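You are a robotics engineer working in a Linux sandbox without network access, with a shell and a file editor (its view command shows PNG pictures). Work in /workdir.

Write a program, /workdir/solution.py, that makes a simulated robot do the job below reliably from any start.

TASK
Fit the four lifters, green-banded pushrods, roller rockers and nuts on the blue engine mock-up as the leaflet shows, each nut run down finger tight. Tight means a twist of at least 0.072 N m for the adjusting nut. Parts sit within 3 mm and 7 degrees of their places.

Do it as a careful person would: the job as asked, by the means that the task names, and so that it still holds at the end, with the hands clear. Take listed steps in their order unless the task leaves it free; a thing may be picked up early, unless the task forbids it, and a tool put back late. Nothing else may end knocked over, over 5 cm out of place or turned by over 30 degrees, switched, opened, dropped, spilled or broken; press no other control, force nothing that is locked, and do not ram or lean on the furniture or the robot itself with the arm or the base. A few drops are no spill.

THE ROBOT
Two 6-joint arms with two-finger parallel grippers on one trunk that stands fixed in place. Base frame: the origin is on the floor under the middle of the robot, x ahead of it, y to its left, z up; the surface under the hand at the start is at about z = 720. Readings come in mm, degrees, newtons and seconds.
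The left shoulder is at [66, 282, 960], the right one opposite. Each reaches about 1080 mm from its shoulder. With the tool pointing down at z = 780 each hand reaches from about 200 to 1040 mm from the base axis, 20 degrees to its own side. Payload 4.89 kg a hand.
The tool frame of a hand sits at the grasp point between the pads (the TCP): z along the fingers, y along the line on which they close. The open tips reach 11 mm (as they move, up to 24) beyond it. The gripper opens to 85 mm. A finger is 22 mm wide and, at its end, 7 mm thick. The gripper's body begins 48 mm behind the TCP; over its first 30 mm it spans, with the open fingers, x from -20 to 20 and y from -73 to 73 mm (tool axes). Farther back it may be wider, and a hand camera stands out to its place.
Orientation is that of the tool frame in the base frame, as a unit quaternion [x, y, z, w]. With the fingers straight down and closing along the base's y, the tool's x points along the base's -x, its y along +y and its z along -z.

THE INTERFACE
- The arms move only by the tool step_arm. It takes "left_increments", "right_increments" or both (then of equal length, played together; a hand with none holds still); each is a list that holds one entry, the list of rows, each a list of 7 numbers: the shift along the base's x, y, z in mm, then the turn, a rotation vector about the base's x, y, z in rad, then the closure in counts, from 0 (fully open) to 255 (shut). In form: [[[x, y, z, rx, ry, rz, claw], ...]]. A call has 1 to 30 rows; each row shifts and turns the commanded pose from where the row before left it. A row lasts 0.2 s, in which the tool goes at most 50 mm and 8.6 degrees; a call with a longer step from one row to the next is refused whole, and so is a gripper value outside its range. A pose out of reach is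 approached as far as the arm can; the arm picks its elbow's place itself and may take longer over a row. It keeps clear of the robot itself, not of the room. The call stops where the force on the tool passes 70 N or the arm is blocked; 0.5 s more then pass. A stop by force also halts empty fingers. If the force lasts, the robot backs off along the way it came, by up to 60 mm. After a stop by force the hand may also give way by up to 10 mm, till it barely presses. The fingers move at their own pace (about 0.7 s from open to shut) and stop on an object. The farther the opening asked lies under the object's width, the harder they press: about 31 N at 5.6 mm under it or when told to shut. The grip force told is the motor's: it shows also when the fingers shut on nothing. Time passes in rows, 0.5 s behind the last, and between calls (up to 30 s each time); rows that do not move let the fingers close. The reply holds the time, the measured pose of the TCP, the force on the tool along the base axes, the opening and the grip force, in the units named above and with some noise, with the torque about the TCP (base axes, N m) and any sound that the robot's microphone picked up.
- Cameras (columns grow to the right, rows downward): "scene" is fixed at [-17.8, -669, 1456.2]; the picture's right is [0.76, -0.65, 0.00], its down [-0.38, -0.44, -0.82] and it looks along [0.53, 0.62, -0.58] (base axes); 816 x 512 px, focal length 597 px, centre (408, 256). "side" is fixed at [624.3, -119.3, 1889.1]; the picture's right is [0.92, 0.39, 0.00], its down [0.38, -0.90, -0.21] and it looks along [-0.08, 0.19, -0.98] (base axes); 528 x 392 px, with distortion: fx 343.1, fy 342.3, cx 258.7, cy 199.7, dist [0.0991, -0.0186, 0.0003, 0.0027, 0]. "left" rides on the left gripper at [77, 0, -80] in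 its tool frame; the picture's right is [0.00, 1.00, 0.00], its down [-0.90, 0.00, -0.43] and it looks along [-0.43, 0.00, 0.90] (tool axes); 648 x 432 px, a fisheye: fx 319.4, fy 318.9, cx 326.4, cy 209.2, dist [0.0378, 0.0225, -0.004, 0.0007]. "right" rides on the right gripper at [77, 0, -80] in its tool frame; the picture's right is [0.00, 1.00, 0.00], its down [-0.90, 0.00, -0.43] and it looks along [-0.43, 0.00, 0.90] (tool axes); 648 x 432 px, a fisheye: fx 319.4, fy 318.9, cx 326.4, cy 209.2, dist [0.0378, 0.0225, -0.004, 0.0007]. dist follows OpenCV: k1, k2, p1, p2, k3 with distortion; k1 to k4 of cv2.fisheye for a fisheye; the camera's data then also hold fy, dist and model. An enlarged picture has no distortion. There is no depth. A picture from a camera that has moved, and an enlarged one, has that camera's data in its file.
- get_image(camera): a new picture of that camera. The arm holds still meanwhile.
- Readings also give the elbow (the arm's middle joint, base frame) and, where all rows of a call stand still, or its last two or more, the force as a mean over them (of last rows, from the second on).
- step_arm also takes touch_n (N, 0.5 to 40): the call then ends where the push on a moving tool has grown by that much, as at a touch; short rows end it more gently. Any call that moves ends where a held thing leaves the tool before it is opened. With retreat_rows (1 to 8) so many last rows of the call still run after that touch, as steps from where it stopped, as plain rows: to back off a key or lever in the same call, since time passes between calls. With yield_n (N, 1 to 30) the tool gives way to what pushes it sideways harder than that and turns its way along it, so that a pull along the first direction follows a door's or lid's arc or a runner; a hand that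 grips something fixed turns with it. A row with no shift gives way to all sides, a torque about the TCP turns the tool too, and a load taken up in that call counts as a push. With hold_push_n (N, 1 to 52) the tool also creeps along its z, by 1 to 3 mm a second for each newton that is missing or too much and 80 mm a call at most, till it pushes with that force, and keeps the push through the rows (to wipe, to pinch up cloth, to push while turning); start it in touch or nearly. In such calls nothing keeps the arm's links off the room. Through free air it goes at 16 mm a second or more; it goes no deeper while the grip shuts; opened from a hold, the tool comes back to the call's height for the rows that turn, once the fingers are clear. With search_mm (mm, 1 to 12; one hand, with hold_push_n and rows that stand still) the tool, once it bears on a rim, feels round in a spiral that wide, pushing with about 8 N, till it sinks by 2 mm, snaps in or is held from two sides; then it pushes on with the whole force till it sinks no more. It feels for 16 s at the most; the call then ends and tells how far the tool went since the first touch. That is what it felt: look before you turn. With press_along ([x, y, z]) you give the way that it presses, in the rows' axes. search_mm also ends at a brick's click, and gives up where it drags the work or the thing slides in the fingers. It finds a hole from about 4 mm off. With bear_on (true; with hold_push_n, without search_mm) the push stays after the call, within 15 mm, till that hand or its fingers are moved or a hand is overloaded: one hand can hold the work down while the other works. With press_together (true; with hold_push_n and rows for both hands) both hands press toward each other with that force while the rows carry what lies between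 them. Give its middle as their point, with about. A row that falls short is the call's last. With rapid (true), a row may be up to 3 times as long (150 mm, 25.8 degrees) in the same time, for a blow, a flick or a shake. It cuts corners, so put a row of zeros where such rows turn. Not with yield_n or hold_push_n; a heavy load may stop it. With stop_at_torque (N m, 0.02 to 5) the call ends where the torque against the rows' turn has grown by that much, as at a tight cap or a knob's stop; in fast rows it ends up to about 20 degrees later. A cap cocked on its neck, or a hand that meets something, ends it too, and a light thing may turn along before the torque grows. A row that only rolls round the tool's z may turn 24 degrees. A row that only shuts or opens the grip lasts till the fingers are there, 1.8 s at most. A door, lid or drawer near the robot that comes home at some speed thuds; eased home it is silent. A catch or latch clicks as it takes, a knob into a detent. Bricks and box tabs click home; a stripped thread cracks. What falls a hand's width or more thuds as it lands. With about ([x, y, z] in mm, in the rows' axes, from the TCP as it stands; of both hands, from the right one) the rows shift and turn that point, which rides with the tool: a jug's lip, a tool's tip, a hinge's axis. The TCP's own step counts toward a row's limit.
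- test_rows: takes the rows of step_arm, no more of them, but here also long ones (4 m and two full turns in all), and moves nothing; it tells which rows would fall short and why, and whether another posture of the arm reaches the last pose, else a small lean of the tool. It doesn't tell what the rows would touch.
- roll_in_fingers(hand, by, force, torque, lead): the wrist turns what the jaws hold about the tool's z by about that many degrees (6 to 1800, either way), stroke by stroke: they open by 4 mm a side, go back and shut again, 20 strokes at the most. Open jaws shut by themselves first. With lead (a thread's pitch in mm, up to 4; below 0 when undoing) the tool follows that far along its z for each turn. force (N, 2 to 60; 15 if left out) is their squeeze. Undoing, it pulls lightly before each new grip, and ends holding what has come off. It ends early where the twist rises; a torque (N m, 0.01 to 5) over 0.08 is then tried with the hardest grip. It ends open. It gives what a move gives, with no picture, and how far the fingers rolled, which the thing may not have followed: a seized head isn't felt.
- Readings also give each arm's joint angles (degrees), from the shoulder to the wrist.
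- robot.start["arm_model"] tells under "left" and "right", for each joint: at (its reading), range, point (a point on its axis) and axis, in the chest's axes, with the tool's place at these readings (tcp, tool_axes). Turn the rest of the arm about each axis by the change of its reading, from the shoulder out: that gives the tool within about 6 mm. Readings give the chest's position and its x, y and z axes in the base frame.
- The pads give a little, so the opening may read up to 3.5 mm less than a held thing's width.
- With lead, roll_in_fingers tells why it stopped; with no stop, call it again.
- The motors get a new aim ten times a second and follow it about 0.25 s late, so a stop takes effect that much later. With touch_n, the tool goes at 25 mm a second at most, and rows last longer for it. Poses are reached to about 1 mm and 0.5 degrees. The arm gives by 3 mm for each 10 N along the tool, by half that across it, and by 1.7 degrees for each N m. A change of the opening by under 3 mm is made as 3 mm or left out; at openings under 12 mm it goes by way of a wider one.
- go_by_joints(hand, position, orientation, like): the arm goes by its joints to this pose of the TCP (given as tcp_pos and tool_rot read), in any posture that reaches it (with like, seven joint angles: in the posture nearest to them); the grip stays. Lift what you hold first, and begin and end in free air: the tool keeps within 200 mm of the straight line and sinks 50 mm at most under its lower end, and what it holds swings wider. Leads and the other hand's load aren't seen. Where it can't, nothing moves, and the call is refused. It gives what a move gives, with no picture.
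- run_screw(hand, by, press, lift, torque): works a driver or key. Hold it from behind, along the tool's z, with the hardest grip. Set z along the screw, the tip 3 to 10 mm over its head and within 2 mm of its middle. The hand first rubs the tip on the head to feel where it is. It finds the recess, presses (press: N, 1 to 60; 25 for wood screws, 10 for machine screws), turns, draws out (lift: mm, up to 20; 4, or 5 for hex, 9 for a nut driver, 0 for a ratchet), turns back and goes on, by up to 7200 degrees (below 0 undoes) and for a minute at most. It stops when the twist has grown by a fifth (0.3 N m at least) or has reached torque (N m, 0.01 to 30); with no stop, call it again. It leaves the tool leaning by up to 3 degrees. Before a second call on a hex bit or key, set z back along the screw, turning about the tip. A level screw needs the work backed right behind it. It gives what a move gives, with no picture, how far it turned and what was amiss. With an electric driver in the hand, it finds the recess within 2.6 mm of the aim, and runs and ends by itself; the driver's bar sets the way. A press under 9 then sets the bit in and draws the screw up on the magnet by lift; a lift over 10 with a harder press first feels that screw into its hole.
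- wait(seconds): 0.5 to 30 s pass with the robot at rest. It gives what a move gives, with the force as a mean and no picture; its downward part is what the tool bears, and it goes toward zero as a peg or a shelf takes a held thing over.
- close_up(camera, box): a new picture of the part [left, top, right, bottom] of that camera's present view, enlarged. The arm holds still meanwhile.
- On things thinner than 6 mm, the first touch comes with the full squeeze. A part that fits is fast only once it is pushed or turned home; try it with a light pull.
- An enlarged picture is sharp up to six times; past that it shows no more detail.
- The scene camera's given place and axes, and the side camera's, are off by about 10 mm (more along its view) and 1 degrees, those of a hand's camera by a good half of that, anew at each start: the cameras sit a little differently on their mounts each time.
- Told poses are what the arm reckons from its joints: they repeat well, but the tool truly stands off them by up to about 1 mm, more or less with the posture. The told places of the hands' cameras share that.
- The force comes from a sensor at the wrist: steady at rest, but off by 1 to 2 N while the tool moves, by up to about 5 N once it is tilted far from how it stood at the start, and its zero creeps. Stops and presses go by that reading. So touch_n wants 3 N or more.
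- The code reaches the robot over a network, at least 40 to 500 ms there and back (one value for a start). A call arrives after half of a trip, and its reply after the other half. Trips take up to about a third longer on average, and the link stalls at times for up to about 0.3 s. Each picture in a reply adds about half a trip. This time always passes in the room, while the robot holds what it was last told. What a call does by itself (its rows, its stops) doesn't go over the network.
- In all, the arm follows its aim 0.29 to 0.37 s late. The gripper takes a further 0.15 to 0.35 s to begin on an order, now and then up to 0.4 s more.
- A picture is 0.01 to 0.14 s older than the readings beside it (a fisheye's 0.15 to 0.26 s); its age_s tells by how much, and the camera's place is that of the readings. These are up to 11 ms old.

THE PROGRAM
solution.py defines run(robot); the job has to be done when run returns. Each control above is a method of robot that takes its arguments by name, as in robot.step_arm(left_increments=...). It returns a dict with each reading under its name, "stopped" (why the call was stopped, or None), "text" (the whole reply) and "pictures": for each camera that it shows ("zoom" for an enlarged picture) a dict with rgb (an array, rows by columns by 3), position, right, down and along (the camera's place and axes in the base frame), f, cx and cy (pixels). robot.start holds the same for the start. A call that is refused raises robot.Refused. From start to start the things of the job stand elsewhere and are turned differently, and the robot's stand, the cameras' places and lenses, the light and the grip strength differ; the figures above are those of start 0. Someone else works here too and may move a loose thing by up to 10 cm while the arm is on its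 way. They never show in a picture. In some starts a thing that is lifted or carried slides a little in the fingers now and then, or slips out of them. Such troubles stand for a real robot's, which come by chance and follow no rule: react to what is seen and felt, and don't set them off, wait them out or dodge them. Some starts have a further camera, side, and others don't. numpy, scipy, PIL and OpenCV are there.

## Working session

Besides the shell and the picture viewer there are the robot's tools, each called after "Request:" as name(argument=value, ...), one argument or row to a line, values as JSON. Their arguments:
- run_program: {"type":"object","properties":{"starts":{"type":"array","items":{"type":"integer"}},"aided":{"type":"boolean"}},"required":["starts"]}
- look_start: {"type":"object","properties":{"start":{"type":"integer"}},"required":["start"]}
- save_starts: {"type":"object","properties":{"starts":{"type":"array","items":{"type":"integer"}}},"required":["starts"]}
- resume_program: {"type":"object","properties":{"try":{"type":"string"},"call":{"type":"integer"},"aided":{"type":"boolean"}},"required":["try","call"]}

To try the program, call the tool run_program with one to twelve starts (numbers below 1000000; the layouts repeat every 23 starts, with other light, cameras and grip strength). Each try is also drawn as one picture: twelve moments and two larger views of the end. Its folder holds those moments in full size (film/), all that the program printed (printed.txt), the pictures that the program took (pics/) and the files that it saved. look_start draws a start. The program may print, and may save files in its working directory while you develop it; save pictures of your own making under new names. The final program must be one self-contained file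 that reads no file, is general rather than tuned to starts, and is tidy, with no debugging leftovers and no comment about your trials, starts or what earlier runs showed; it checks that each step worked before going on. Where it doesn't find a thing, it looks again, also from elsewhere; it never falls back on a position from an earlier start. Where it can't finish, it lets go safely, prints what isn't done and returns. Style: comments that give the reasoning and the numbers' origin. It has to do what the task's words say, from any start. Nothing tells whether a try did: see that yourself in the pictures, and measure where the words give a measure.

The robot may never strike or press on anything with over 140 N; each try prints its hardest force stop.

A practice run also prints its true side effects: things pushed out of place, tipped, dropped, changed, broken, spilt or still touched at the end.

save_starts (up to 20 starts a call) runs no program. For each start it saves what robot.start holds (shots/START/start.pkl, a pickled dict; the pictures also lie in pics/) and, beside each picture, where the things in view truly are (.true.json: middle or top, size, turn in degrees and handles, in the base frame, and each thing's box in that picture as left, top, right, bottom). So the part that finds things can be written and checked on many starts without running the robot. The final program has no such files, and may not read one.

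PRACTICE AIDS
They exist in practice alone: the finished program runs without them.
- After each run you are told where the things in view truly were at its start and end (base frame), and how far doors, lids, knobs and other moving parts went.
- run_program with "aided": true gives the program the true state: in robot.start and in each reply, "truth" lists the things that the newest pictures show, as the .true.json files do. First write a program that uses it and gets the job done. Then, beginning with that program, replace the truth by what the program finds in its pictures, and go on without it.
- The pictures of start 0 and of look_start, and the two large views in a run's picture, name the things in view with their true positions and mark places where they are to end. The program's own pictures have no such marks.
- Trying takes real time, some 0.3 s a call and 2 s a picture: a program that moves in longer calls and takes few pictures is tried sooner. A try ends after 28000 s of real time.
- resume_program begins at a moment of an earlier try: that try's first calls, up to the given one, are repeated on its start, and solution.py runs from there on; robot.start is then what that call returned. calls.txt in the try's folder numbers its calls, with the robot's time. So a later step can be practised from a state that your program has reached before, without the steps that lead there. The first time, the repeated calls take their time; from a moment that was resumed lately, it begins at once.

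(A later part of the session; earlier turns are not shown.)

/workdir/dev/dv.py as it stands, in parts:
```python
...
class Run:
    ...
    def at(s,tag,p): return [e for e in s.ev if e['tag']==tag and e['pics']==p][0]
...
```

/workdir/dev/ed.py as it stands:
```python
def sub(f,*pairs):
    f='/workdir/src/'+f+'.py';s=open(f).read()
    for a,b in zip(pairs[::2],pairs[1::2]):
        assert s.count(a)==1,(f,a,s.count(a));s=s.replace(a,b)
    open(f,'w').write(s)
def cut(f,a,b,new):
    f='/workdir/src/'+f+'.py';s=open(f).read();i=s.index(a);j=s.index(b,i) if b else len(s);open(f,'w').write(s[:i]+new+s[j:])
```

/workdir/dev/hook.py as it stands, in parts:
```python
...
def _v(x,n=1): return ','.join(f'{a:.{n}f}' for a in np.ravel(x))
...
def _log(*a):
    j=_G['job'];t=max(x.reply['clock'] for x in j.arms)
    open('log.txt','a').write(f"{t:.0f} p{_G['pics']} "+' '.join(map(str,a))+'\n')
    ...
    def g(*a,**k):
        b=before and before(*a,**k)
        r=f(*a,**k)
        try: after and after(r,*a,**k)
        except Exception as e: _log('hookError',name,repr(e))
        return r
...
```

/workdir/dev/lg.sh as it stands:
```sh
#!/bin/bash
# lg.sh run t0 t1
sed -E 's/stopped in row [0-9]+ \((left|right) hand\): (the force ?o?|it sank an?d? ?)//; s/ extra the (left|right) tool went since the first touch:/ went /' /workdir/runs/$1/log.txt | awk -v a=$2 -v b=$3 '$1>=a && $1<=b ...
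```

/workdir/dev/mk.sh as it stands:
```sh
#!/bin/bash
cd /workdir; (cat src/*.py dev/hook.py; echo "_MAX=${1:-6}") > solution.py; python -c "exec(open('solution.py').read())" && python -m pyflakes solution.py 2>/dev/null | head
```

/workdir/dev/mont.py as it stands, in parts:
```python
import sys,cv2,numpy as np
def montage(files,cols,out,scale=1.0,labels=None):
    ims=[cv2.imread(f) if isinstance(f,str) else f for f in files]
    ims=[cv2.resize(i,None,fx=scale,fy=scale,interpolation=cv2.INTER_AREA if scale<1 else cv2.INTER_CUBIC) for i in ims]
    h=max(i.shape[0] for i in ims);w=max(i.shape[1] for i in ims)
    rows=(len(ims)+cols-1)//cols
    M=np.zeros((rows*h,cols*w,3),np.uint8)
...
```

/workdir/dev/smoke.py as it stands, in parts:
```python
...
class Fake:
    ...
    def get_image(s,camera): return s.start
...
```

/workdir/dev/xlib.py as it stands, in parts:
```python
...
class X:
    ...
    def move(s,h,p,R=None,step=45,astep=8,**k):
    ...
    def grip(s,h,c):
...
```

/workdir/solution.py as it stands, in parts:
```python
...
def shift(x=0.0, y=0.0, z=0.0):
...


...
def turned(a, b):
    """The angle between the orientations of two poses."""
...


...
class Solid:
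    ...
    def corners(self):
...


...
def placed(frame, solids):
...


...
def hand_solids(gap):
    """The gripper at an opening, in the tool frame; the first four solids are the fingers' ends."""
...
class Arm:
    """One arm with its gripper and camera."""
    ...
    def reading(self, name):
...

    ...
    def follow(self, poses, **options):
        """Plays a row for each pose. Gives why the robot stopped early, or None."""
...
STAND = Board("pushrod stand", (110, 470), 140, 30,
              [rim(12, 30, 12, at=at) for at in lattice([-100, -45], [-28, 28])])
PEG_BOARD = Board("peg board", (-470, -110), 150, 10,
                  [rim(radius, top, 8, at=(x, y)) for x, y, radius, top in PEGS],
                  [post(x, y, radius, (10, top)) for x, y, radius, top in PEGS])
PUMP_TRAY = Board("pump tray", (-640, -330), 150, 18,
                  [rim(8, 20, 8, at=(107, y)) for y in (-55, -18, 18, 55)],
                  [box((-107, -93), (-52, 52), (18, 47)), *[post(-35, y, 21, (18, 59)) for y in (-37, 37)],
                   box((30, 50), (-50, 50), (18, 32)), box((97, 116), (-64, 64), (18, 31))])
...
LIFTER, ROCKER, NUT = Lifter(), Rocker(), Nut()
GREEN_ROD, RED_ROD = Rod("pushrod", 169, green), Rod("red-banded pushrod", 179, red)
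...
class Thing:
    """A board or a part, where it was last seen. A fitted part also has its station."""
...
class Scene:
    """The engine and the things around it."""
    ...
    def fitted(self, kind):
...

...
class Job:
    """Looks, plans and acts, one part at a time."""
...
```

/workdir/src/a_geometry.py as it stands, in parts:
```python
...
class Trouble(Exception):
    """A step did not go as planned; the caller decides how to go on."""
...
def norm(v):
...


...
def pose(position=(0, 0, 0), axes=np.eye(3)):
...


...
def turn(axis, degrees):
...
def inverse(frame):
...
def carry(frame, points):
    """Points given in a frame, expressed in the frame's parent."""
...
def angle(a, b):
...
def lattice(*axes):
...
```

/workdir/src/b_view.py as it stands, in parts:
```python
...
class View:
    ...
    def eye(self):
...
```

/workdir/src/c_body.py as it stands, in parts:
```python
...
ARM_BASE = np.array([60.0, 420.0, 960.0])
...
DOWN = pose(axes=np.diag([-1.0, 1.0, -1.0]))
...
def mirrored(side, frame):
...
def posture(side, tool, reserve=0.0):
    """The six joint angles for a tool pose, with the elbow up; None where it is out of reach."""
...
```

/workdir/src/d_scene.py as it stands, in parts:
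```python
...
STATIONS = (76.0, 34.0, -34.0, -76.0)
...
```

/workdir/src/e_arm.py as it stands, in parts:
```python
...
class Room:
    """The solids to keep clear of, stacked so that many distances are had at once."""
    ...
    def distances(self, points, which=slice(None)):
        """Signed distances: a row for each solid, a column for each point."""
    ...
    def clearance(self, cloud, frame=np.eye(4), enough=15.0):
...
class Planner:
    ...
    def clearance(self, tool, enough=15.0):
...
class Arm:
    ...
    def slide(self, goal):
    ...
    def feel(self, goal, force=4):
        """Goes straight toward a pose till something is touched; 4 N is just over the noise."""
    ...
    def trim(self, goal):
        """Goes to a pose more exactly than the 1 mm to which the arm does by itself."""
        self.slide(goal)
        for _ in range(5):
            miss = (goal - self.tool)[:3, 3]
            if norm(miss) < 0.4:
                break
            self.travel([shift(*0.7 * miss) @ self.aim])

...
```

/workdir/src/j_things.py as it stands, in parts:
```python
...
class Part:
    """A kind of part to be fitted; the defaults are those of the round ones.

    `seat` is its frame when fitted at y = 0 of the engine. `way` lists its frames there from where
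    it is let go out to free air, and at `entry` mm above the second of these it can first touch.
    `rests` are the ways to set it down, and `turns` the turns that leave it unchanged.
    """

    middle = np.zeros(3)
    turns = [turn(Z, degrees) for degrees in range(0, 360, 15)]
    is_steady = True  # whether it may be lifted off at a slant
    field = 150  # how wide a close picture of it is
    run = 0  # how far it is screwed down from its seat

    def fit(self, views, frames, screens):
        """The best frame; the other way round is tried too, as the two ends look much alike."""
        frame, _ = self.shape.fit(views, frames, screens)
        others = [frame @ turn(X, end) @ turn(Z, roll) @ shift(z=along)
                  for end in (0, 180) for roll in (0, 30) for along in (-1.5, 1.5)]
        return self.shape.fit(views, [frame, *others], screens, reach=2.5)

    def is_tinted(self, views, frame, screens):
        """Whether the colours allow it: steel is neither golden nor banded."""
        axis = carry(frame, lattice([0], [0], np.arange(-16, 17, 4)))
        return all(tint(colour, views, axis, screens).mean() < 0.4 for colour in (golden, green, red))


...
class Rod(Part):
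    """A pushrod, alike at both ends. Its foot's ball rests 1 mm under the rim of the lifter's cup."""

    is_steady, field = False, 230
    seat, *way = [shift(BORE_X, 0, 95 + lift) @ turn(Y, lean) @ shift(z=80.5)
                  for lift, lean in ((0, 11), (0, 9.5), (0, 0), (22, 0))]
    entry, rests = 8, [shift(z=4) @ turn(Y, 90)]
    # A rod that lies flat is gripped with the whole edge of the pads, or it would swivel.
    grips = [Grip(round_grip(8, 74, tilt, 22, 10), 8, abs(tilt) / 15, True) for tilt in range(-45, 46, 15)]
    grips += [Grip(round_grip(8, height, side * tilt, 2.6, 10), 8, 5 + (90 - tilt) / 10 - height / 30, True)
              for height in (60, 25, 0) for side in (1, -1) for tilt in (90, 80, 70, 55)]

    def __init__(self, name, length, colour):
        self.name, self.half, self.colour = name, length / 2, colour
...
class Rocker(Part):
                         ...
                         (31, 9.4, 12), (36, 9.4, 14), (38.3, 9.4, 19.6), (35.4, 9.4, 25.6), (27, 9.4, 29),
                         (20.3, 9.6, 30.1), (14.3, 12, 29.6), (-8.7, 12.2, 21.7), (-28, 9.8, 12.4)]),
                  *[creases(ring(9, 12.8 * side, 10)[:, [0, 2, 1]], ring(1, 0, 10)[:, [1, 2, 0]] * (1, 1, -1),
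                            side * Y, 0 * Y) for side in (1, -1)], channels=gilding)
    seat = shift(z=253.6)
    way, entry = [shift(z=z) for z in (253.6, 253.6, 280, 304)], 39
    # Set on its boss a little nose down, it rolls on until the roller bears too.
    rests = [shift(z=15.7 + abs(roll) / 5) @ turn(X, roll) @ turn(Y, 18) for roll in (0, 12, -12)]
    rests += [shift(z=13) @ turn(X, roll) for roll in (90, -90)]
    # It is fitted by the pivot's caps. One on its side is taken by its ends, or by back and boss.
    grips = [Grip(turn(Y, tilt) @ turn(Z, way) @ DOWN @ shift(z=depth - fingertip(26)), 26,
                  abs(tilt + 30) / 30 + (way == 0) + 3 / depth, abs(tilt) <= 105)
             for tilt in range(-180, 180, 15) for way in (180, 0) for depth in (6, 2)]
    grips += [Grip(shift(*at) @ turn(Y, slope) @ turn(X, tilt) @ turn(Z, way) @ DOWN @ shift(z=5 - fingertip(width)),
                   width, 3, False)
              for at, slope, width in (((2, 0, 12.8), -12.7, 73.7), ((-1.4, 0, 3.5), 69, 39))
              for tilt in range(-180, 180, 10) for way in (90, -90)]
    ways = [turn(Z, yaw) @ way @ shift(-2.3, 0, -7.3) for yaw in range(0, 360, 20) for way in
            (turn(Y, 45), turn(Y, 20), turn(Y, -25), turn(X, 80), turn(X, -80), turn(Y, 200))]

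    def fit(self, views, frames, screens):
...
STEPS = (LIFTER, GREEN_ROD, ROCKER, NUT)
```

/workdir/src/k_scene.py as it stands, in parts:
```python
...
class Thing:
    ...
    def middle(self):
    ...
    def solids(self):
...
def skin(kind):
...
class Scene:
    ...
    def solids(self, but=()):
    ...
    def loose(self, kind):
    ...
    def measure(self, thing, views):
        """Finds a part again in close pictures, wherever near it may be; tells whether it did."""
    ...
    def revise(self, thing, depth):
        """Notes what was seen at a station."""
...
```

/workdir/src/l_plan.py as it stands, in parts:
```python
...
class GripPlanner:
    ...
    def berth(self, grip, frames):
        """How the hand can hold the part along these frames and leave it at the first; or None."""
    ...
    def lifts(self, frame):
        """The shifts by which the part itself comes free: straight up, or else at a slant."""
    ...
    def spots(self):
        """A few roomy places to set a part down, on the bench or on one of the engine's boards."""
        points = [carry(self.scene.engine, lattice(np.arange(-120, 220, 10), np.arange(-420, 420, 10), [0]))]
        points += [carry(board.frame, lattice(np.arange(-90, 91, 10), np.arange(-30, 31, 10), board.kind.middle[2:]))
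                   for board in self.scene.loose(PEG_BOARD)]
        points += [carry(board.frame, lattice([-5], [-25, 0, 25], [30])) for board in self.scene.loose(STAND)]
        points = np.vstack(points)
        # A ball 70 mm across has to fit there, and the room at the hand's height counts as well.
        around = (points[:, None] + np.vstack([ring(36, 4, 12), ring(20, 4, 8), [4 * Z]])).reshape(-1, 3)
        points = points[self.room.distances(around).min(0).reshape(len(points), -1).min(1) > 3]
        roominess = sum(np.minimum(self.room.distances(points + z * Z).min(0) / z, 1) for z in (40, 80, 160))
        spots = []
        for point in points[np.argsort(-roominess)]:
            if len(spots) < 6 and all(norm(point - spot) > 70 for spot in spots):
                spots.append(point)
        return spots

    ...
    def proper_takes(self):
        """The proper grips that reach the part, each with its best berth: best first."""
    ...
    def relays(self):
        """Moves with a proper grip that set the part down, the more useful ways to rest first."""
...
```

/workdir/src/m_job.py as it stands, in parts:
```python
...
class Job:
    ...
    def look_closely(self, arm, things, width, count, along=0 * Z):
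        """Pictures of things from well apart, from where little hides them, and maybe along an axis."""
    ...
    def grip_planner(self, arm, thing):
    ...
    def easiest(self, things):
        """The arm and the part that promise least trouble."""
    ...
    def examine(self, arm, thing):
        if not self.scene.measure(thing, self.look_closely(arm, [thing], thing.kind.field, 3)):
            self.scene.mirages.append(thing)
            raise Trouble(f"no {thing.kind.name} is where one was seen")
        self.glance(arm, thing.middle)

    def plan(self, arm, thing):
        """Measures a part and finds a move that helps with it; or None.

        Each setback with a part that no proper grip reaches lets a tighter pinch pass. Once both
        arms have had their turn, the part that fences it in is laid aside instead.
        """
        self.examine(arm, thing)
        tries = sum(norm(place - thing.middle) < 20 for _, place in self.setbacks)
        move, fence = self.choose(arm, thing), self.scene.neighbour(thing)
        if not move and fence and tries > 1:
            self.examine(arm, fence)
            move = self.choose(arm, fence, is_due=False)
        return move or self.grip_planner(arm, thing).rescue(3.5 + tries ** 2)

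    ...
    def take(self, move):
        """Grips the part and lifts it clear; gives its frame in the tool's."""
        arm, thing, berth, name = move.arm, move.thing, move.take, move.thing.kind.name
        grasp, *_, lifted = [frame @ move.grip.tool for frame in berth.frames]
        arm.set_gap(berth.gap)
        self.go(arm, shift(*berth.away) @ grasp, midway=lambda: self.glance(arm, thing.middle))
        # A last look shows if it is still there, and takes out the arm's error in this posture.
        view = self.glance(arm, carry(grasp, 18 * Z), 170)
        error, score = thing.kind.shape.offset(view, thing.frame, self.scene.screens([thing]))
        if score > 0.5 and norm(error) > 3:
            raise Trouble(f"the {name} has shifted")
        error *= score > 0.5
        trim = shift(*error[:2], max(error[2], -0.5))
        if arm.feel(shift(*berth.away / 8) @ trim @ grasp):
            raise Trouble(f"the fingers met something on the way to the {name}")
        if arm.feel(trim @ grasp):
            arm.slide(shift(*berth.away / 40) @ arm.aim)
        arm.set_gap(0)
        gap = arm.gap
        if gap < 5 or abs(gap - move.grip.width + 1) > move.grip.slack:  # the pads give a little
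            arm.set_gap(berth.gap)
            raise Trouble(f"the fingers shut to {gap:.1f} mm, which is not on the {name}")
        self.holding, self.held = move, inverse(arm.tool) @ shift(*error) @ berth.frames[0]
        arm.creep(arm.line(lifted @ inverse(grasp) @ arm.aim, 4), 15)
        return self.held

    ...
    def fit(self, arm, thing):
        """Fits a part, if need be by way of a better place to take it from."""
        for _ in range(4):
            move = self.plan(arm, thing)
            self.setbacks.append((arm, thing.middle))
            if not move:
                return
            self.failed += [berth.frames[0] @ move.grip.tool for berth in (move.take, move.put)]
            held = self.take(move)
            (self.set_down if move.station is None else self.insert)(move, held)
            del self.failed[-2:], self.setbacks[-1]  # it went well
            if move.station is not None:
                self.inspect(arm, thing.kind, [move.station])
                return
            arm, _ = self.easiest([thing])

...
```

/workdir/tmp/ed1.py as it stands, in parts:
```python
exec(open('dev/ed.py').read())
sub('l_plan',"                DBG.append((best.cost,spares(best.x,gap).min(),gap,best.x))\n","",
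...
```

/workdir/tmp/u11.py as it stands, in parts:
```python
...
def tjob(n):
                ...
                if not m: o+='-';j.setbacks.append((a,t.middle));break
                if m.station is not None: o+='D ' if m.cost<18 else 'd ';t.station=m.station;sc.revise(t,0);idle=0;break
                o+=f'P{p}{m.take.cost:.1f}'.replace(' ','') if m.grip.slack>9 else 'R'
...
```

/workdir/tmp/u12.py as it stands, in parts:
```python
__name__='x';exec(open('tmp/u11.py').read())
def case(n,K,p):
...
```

```bash
cd /workdir && dev/lg.sh 026_start30 830 1420 170 | grep -v " seat "; echo ...; dev/lg.sh 026_start30 1700 2500 170 | grep -v " seat "; echo ...;  dev/lg.sh 026_start30 3400 3720 170 | grep -v " seat "
```

```text
892 p112 measure lifter True 3 0.90 41,154,31 [err 0.4,-0.2,-0.8 tilt 16/16]
916 p116 measure pushrod True 3 0.89 22,191,89 [err -0.5,-0.6,-0.7 tilt 2/2]
916 p117 choose left pushrod st None cost 17.9 w 8 gaps 21 21 grip -24,0,66,0,125,0 lean 53>35 368cpu
948 p119 took gap 7.5 sc 0.85 trim -0.1,0.1,-0.7 dev 0.2,0.2,2.1
965 p119  extra heard:thud
965 p119  stop l  stopped in row 5 (left hand): the held thi short 29.3,25.7,160.6 at -148,-311,228 F 1,0,0
965 p119 TROUBLE the left arm stopped on its way: stopped in row 5 (left hand): the held thing left the tool; the commanded pose is now the measured one
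1106 p150 stock 21 pus75 peg52 pum73 red89 pus87 pus85 pus83 red82 pus78 roc81 roc76 roc66 roc36(-57,529,24) nut81 nut78 nut78 lif75 nut74
1175 p153 measure lifter True 3 0.90 41,154,31 [err 0.3,-0.2,-1.1 tilt 16/16]
1175 p154 choose left lifter st None cost 18.1 w 22 gaps 32 35 grip -2,-2,33,-154,-89,-7 lean 13>13 PINCH 448cpu
1224 p156 took gap 21.5 sc 0.77 trim -0.1,-0.3,0.3 dev 1.1,1.0,0.1
1242 p156  stop l 4  short -1.4,-0.4,3.1 at 209,367,59 F 1,2,1
1249 p156 set down lifter 208,360,27
1268 p159 measure lifter True 3 0.83 204,354,25 [err 0.0,-0.0,-1.1 tilt 0/0]
1268 p160 choose left lifter st -76.0 cost 7.1 w 22 gaps 35 35 grip -10,0,34,0,150,0 lean 30>30 463cpu
1294 p162 took gap 22.0 sc 0.80 trim 0.3,-0.1,0.5 dev 0.5,1.3,-1.1
1320 p163 in_hand 0.69 slid -0.0,-1.2,-0.0 0.3 [err 0.4,-0.1,-1.2 tilt 0/1]
1408 p169 measure pushrod True 3 0.91 99,277,89 [err -0.1,-0.2,-0.8 tilt 2/2]
1408 p170 choose left pushrod st 76.0 cost 6.4 w 8 gaps 21 21 grip 4,0,88,-0,-165,-0 lean 13>5 491cpu
...
1752 p203 measure pushrod True 3 0.89 -54,-375,18 [err -0.5,-0.3,0.0 tilt 99/81]
1752 p204 choose right pushrod st -76.0 cost 9.3 w 8 gaps 21 21 grip 7,0,87,-0,-150,-0 lean 51>21 547cpu
1781 p206 took gap 8.0 sc 0.69 trim 0.1,0.4,-0.3 dev 0.2,2.4,1.2
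1820 p209 in_hand 0.79 slid -0.3,-2.3,0.1 0.1 [err 0.2,-0.9,0.3 tilt 0/0]
1881 p215 measure rocker True 3 0.86 166,-325,20 [err 0.3,-0.4,0.2 tilt 46/45]
1881 p216 choose right rocker st 76.0 cost 6.9 w 26 gaps 39 39 grip -9,0,16,-174,0,-47 lean 16>30 559cpu
1903 p218 took gap 26.0 sc 0.73 trim 0.3,0.5,-0.3 dev -0.3,0.2,0.5
1921 p219 in_hand 0.73 slid -0.3,-0.3,-0.1 0.3 [err 0.4,-0.6,-0.1 tilt 0/1]
1934 p219  stop r 4  short -0.1,0.3,3.1 at -9,76,271 F 2,0,4
1989 p225 measure rocker False 3 0.36 -57,529,24 [err -58.4,452.6,-238.4 tilt 36/0]
1989 p225 TROUBLE no rocker is where one was seen
2112 p256 stock 20 pus80 peg47(7,-255,10) pum68 red84 red80 roc76 roc60 nut79 nut76 nut75 nut73
2233 p284 stock 21 pus80 peg50 pum70 red86 red83 roc77 roc65 roc51 nut80 nut78 nut78 nut73
2277 p287 measure rocker True 3 0.90 66,-160,19 [err 0.4,-0.4,-0.3 tilt 78/78]
2277 p288 choose right rocker st None cost 18.5 w 50 gaps 72 63 grip -5,-15,10,-49,86,90 lean 18>18 PINCH 662cpu
2307 p290 took gap 40.0 sc 0.70 trim -0.0,0.1,0.1 dev -0.9,0.7,0.4
2324 p290  stop r 4  short 1.0,-1.3,5.4 at 171,-353,33 F 0,-0,1
2331 p290 set down rocker 170,-361,19
2345 p293 measure rocker True 3 0.94 171,-356,14 [err 0.8,-1.8,-0.1 tilt 90/90]
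2345 p294 TROUBLE a peg board is no longer where it was seen
2446 p325 stock 21 pus80 peg51 pum68 red85 red83 roc82 roc65 roc55 nut80 nut78 nut78 nut71
2496 p328 measure rocker True 3 0.93 171,-356,14 [err 0.8,-1.8,0.1 tilt 91/90]
2496 p329 choose right rocker st None cost 12.8 w 73.7 gaps 85 85 grip 1,-9,16,-79,-93,-70 lean 21>70 713cpu
...
3449 p391 measure nut True 3 0.92 38,-373,9 [err -0.5,-0.5,-0.3 tilt 90/90]
3449 p392 choose right nut st 34.0 cost 10.6 w 18 gaps 31 31 grip -20,0,24,0,135,0 lean 45>45 887cpu
3479 p394 took gap 18.0 sc 0.94 trim 0.1,0.2,0.0 dev 0.1,-0.4,0.1
3483 p394  extra heard:thud
3483 p394  stop r  stopped in row 13 (right hand): the held t short 121.6,-263.4,-61.5 at 103,-234,278 F -1,-0,-1
3483 p394 TROUBLE the right arm stopped on its way: stopped in row 13 (right hand): the held thing left the tool; the commanded pose is now the measured one
3586 p425 stock 21 pus79 peg50 pum63 red81 red81 nut81 nut72 nut71
3632 p428 measure nut True 3 0.92 250,-252,8 [err -0.0,-0.9,-0.5 tilt 90/89]
3632 p429 choose right nut st 34.0 cost 9.6 w 18 gaps 31 31 grip 20,0,24,-0,-135,-0 lean 45>45 951cpu
3664 p431 took gap 18.0 sc 0.83 trim -0.3,0.2,0.4 dev -1.1,-0.0,1.0
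3680 p432 in_hand 0.83 slid -0.2,0.1,-0.1 0.1 [err 0.3,-1.3,-0.5 tilt 0/0]
3695 p432  stop r 4  short 0.0,-1.5,3.2 at -14,20,312 F 2,2,5
```

```bash
cd /workdir && export OMP_NUM_THREADS=1; sed -n 405,436p runs/026_start36/calls.txt | tr '\n' ';'; cat > dev/res.py <<'E'
"""python dev/res.py run tag pics [extra.py] [max] -> solution.py that restores the job's state from a snapshot"""
import sys;exec(open('dev/dv.py').read())
import base64
R=Run(sys.argv[1]);e=R.at(sys.argv[2],int(sys.argv[3]))
st=dict(E=e['E'].tolist(),things=[(k,f.tolist(),float(s),y) for k,f,s,y in e['things']],arms=[(a[0].tolist(),a[1].tolist()) for a in e['arms']])
n=[l for l in open(R.dir+'/calls.txt') if 'close_up' in l][e['pics']-1];print('resume at',n)
s=''.join(open(f).read() for f in sorted(glob.glob('src/*.py')))+open('dev/hook.py').read()+f'''
_MAX={sys.argv[5] if len(sys.argv)>5 else 4}
_ST={st!r}
def _restore(j):
    K={{k.name:k for k in(LIFTER,GREEN_ROD,RED_ROD,ROCKER,NUT,STAND,PEG_BOARD,PUMP_TRAY)}}
    j.robot.start=dict(j.robot.start,pictures={{n:j.robot.get_image(camera=n)['pictures'][n] for n in('left','right')}})
    j.scene=Scene(np.array(_ST['E']));j.is_stale=False
    j.scene.things=[Thing(K[k],np.array(f),s,y) for k,f,s,y in _ST['things']]
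    for t in j.scene.fitted(NUT): t.is_tight=t.frame[2,3]<1002
    for a,(E,M) in zip(j.arms,_ST['arms']): a.engine,a.mount,a.closure=np.array(E),np.array(M),max(0,round(3*(85-a.gap)))
Job.find_engine=_restore
'''
if len(sys.argv)>4 and sys.argv[4]!='-': s+=open(sys.argv[4]).read()
open('solution.py','w').write(s);exec(compile(s,'s','exec'),{})
E
cat > tmp/x1.py <<'E'
def _low(T,g): return np.vstack([s.corners() for s in placed(T,hand_solids(g)[:2])])[:,2].min()
_sg=Arm.set_gap
def _set_gap(a,g):
    if g==0:
        _log('EXP before close: aim low',f'{_low(a.aim,a.gap):.2f} tool low {_low(a.tool,a.gap):.2f}','miss',_v((a.tool-a.aim)[:3,3]),f'{turned(a.tool,a.aim):.2f}',a.gap)
        for k in range(16):
            a.follow([shift(z=-.5*(k>1))@a.aim]+[shift(z=-.5*(k>1))@a.aim]*3)
            _log('EXP',f'aim {_low(a.aim,a.gap):.2f} tool {_low(a.tool,a.gap):.2f}','miss',_v((a.tool-a.aim)[:3,3]),'F',_v(a.reading('ft_force')))
            if a.reading('ft_force')[2]>4: break
        a.follow([shift(z=1)@a.aim]*3)
        _log('EXP back',f'aim {_low(a.aim,a.gap):.2f} tool {_low(a.tool,a.gap):.2f}','F',_v(a.reading('ft_force')))
    _sg(a,g)
    if g==0: _log('EXP closed',a.gap,f'tool {_low(a.tool,a.gap):.2f}','F',_v(a.reading('ft_force')))
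Arm.set_gap=_set_gap
_a2=Job.advance
def _adv3(j,k):
    if k is ROCKER: raise KeyboardInterrupt
    _a2(j,k)
Job.advance=_adv3
E
python -W ignore dev/res.py 026_start36 measure 133 tmp/x1.py 2
```

```text
405 1333.0 s step_arm;406 1334.6 s step_arm;407 1338.2 s step_arm;408 1340.2 s step_arm;409 1343.9 s step_arm;410 1346.3 s step_arm;411 1348.6 s step_arm;412 1349.1 s close_up;413 1354.1 s step_arm;414 1354.6 s close_up;415 1361.7 s step_arm;416 1362.1 s close_up;417 1373.1 s step_arm;418 1375.1 s step_arm;419 1375.5 s close_up;420 1379.3 s step_arm;421 1379.8 s close_up;422 1383.8 s step_arm;423 1387.2 s step_arm;424 1387.6 s close_up;425 1388.4 s close_up;426 1393.5 s step_arm;427 1398.0 s step_arm;428 1398.5 s close_up;429 1405.0 s step_arm;430 1405.5 s close_up;431 1409.7 s step_arm;432 1411.3 s step_arm;433 1412.9 s step_arm;434 1415.0 s step_arm;435 1417.2 s step_arm;436 1423.8 s step_arm;resume at 424 1387.6 s close_up
```

Request:
resume_program(
  try="026_start36",
  call=423,
  aided=true,
)

```text
start 36: the program ran to its end; ended at 1492 s after 46 calls; force stops 0; side effects: none; picture: runs/027_start36/film.png
truly, at the start (base frame, mm): solid lifter middle [537.0, -317.0, 731.0], turned 90.0 degrees; green-banded pushrod middle [711.0, -124.0, 809.0], turned -90.0 degrees; roller rocker middle [645.0, -589.0, 741.0], turned -100.0 degrees; solid lifter middle [528.0, -111.0, 745.0], turned -149.0 degrees; green-banded pushrod middle [712.0, -220.0, 809.0], turned -89.0 degrees; roller rocker middle [731.0, -593.0, 739.0], turned 9.0 degrees; solid lifter middle [683.0, -286.0, 753.0], turned 102.0 degrees; green-banded pushrod middle [776.0, -123.0, 809.0], turned -89.0 degrees; roller rocker middle [558.0, -798.0, 739.0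], turned -90.0 degrees; solid lifter middle [753.0, -272.0, 745.0], turned 117.0 degrees; green-banded pushrod middle [776.0, -171.0, 809.0], turned -90.0 degrees; roller rocker middle [824.0, -557.0, 739.0], turned 100.0 degrees; adjusting nut middle [524.0, -675.0, 728.0], turned 41.0 degrees; adjusting nut middle [694.0, -702.0, 740.0], turned 120.0 degrees; adjusting nut middle [627.0, -784.0, 728.0], turned -78.0 degrees; adjusting nut middle [606.0, -703.0, 740.0], turned 163.0 degrees
truly, at the end (base frame, mm): solid lifter middle [615.0, -464.0, 791.0], turned -108.0 degrees; green-banded pushrod middle [630.0, -396.0, 894.0], turned -106.0 degrees; roller rocker middle [645.0, -589.0, 741.0], turned -100.0 degrees; solid lifter middle [615.0, -354.0, 791.0], turned -176.0 degrees; green-banded pushrod middle [630.0, -506.0, 894.0], turned -90.0 degrees; roller rocker middle [731.0, -593.0, 739.0], turned 9.0 degrees; solid lifter middle [615.0, -396.0, 791.0], turned 177.0 degrees; green-banded pushrod middle [630.0, -354.0, 894.0], turned -105.0 degrees; roller rocker middle [558.0, -798.0, 739.0], turned -90.0 degrees; solid lifter middle [615.0, -506.0, 791.0], turned 177.0 degrees; green-banded pushrod middle [630.0, -464.0, 894.0], turned -107.0 degrees; roller rocker middle [824.0, -557.0, 739.0], turned 100.0 degrees; adjusting nut middle [524.0, -675.0, 728.0], turned 41.0 degrees; adjusting nut middle [694.0, -702.0, 740.0], turned 120.0 degrees; adjusting nut middle [627.0, -784.0, 728.0], turned -78.0 degrees; adjusting nut middle [606.0, -703.0, 740.0], turned 163.0 degrees
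[0, 0, 4, 4] 0
```

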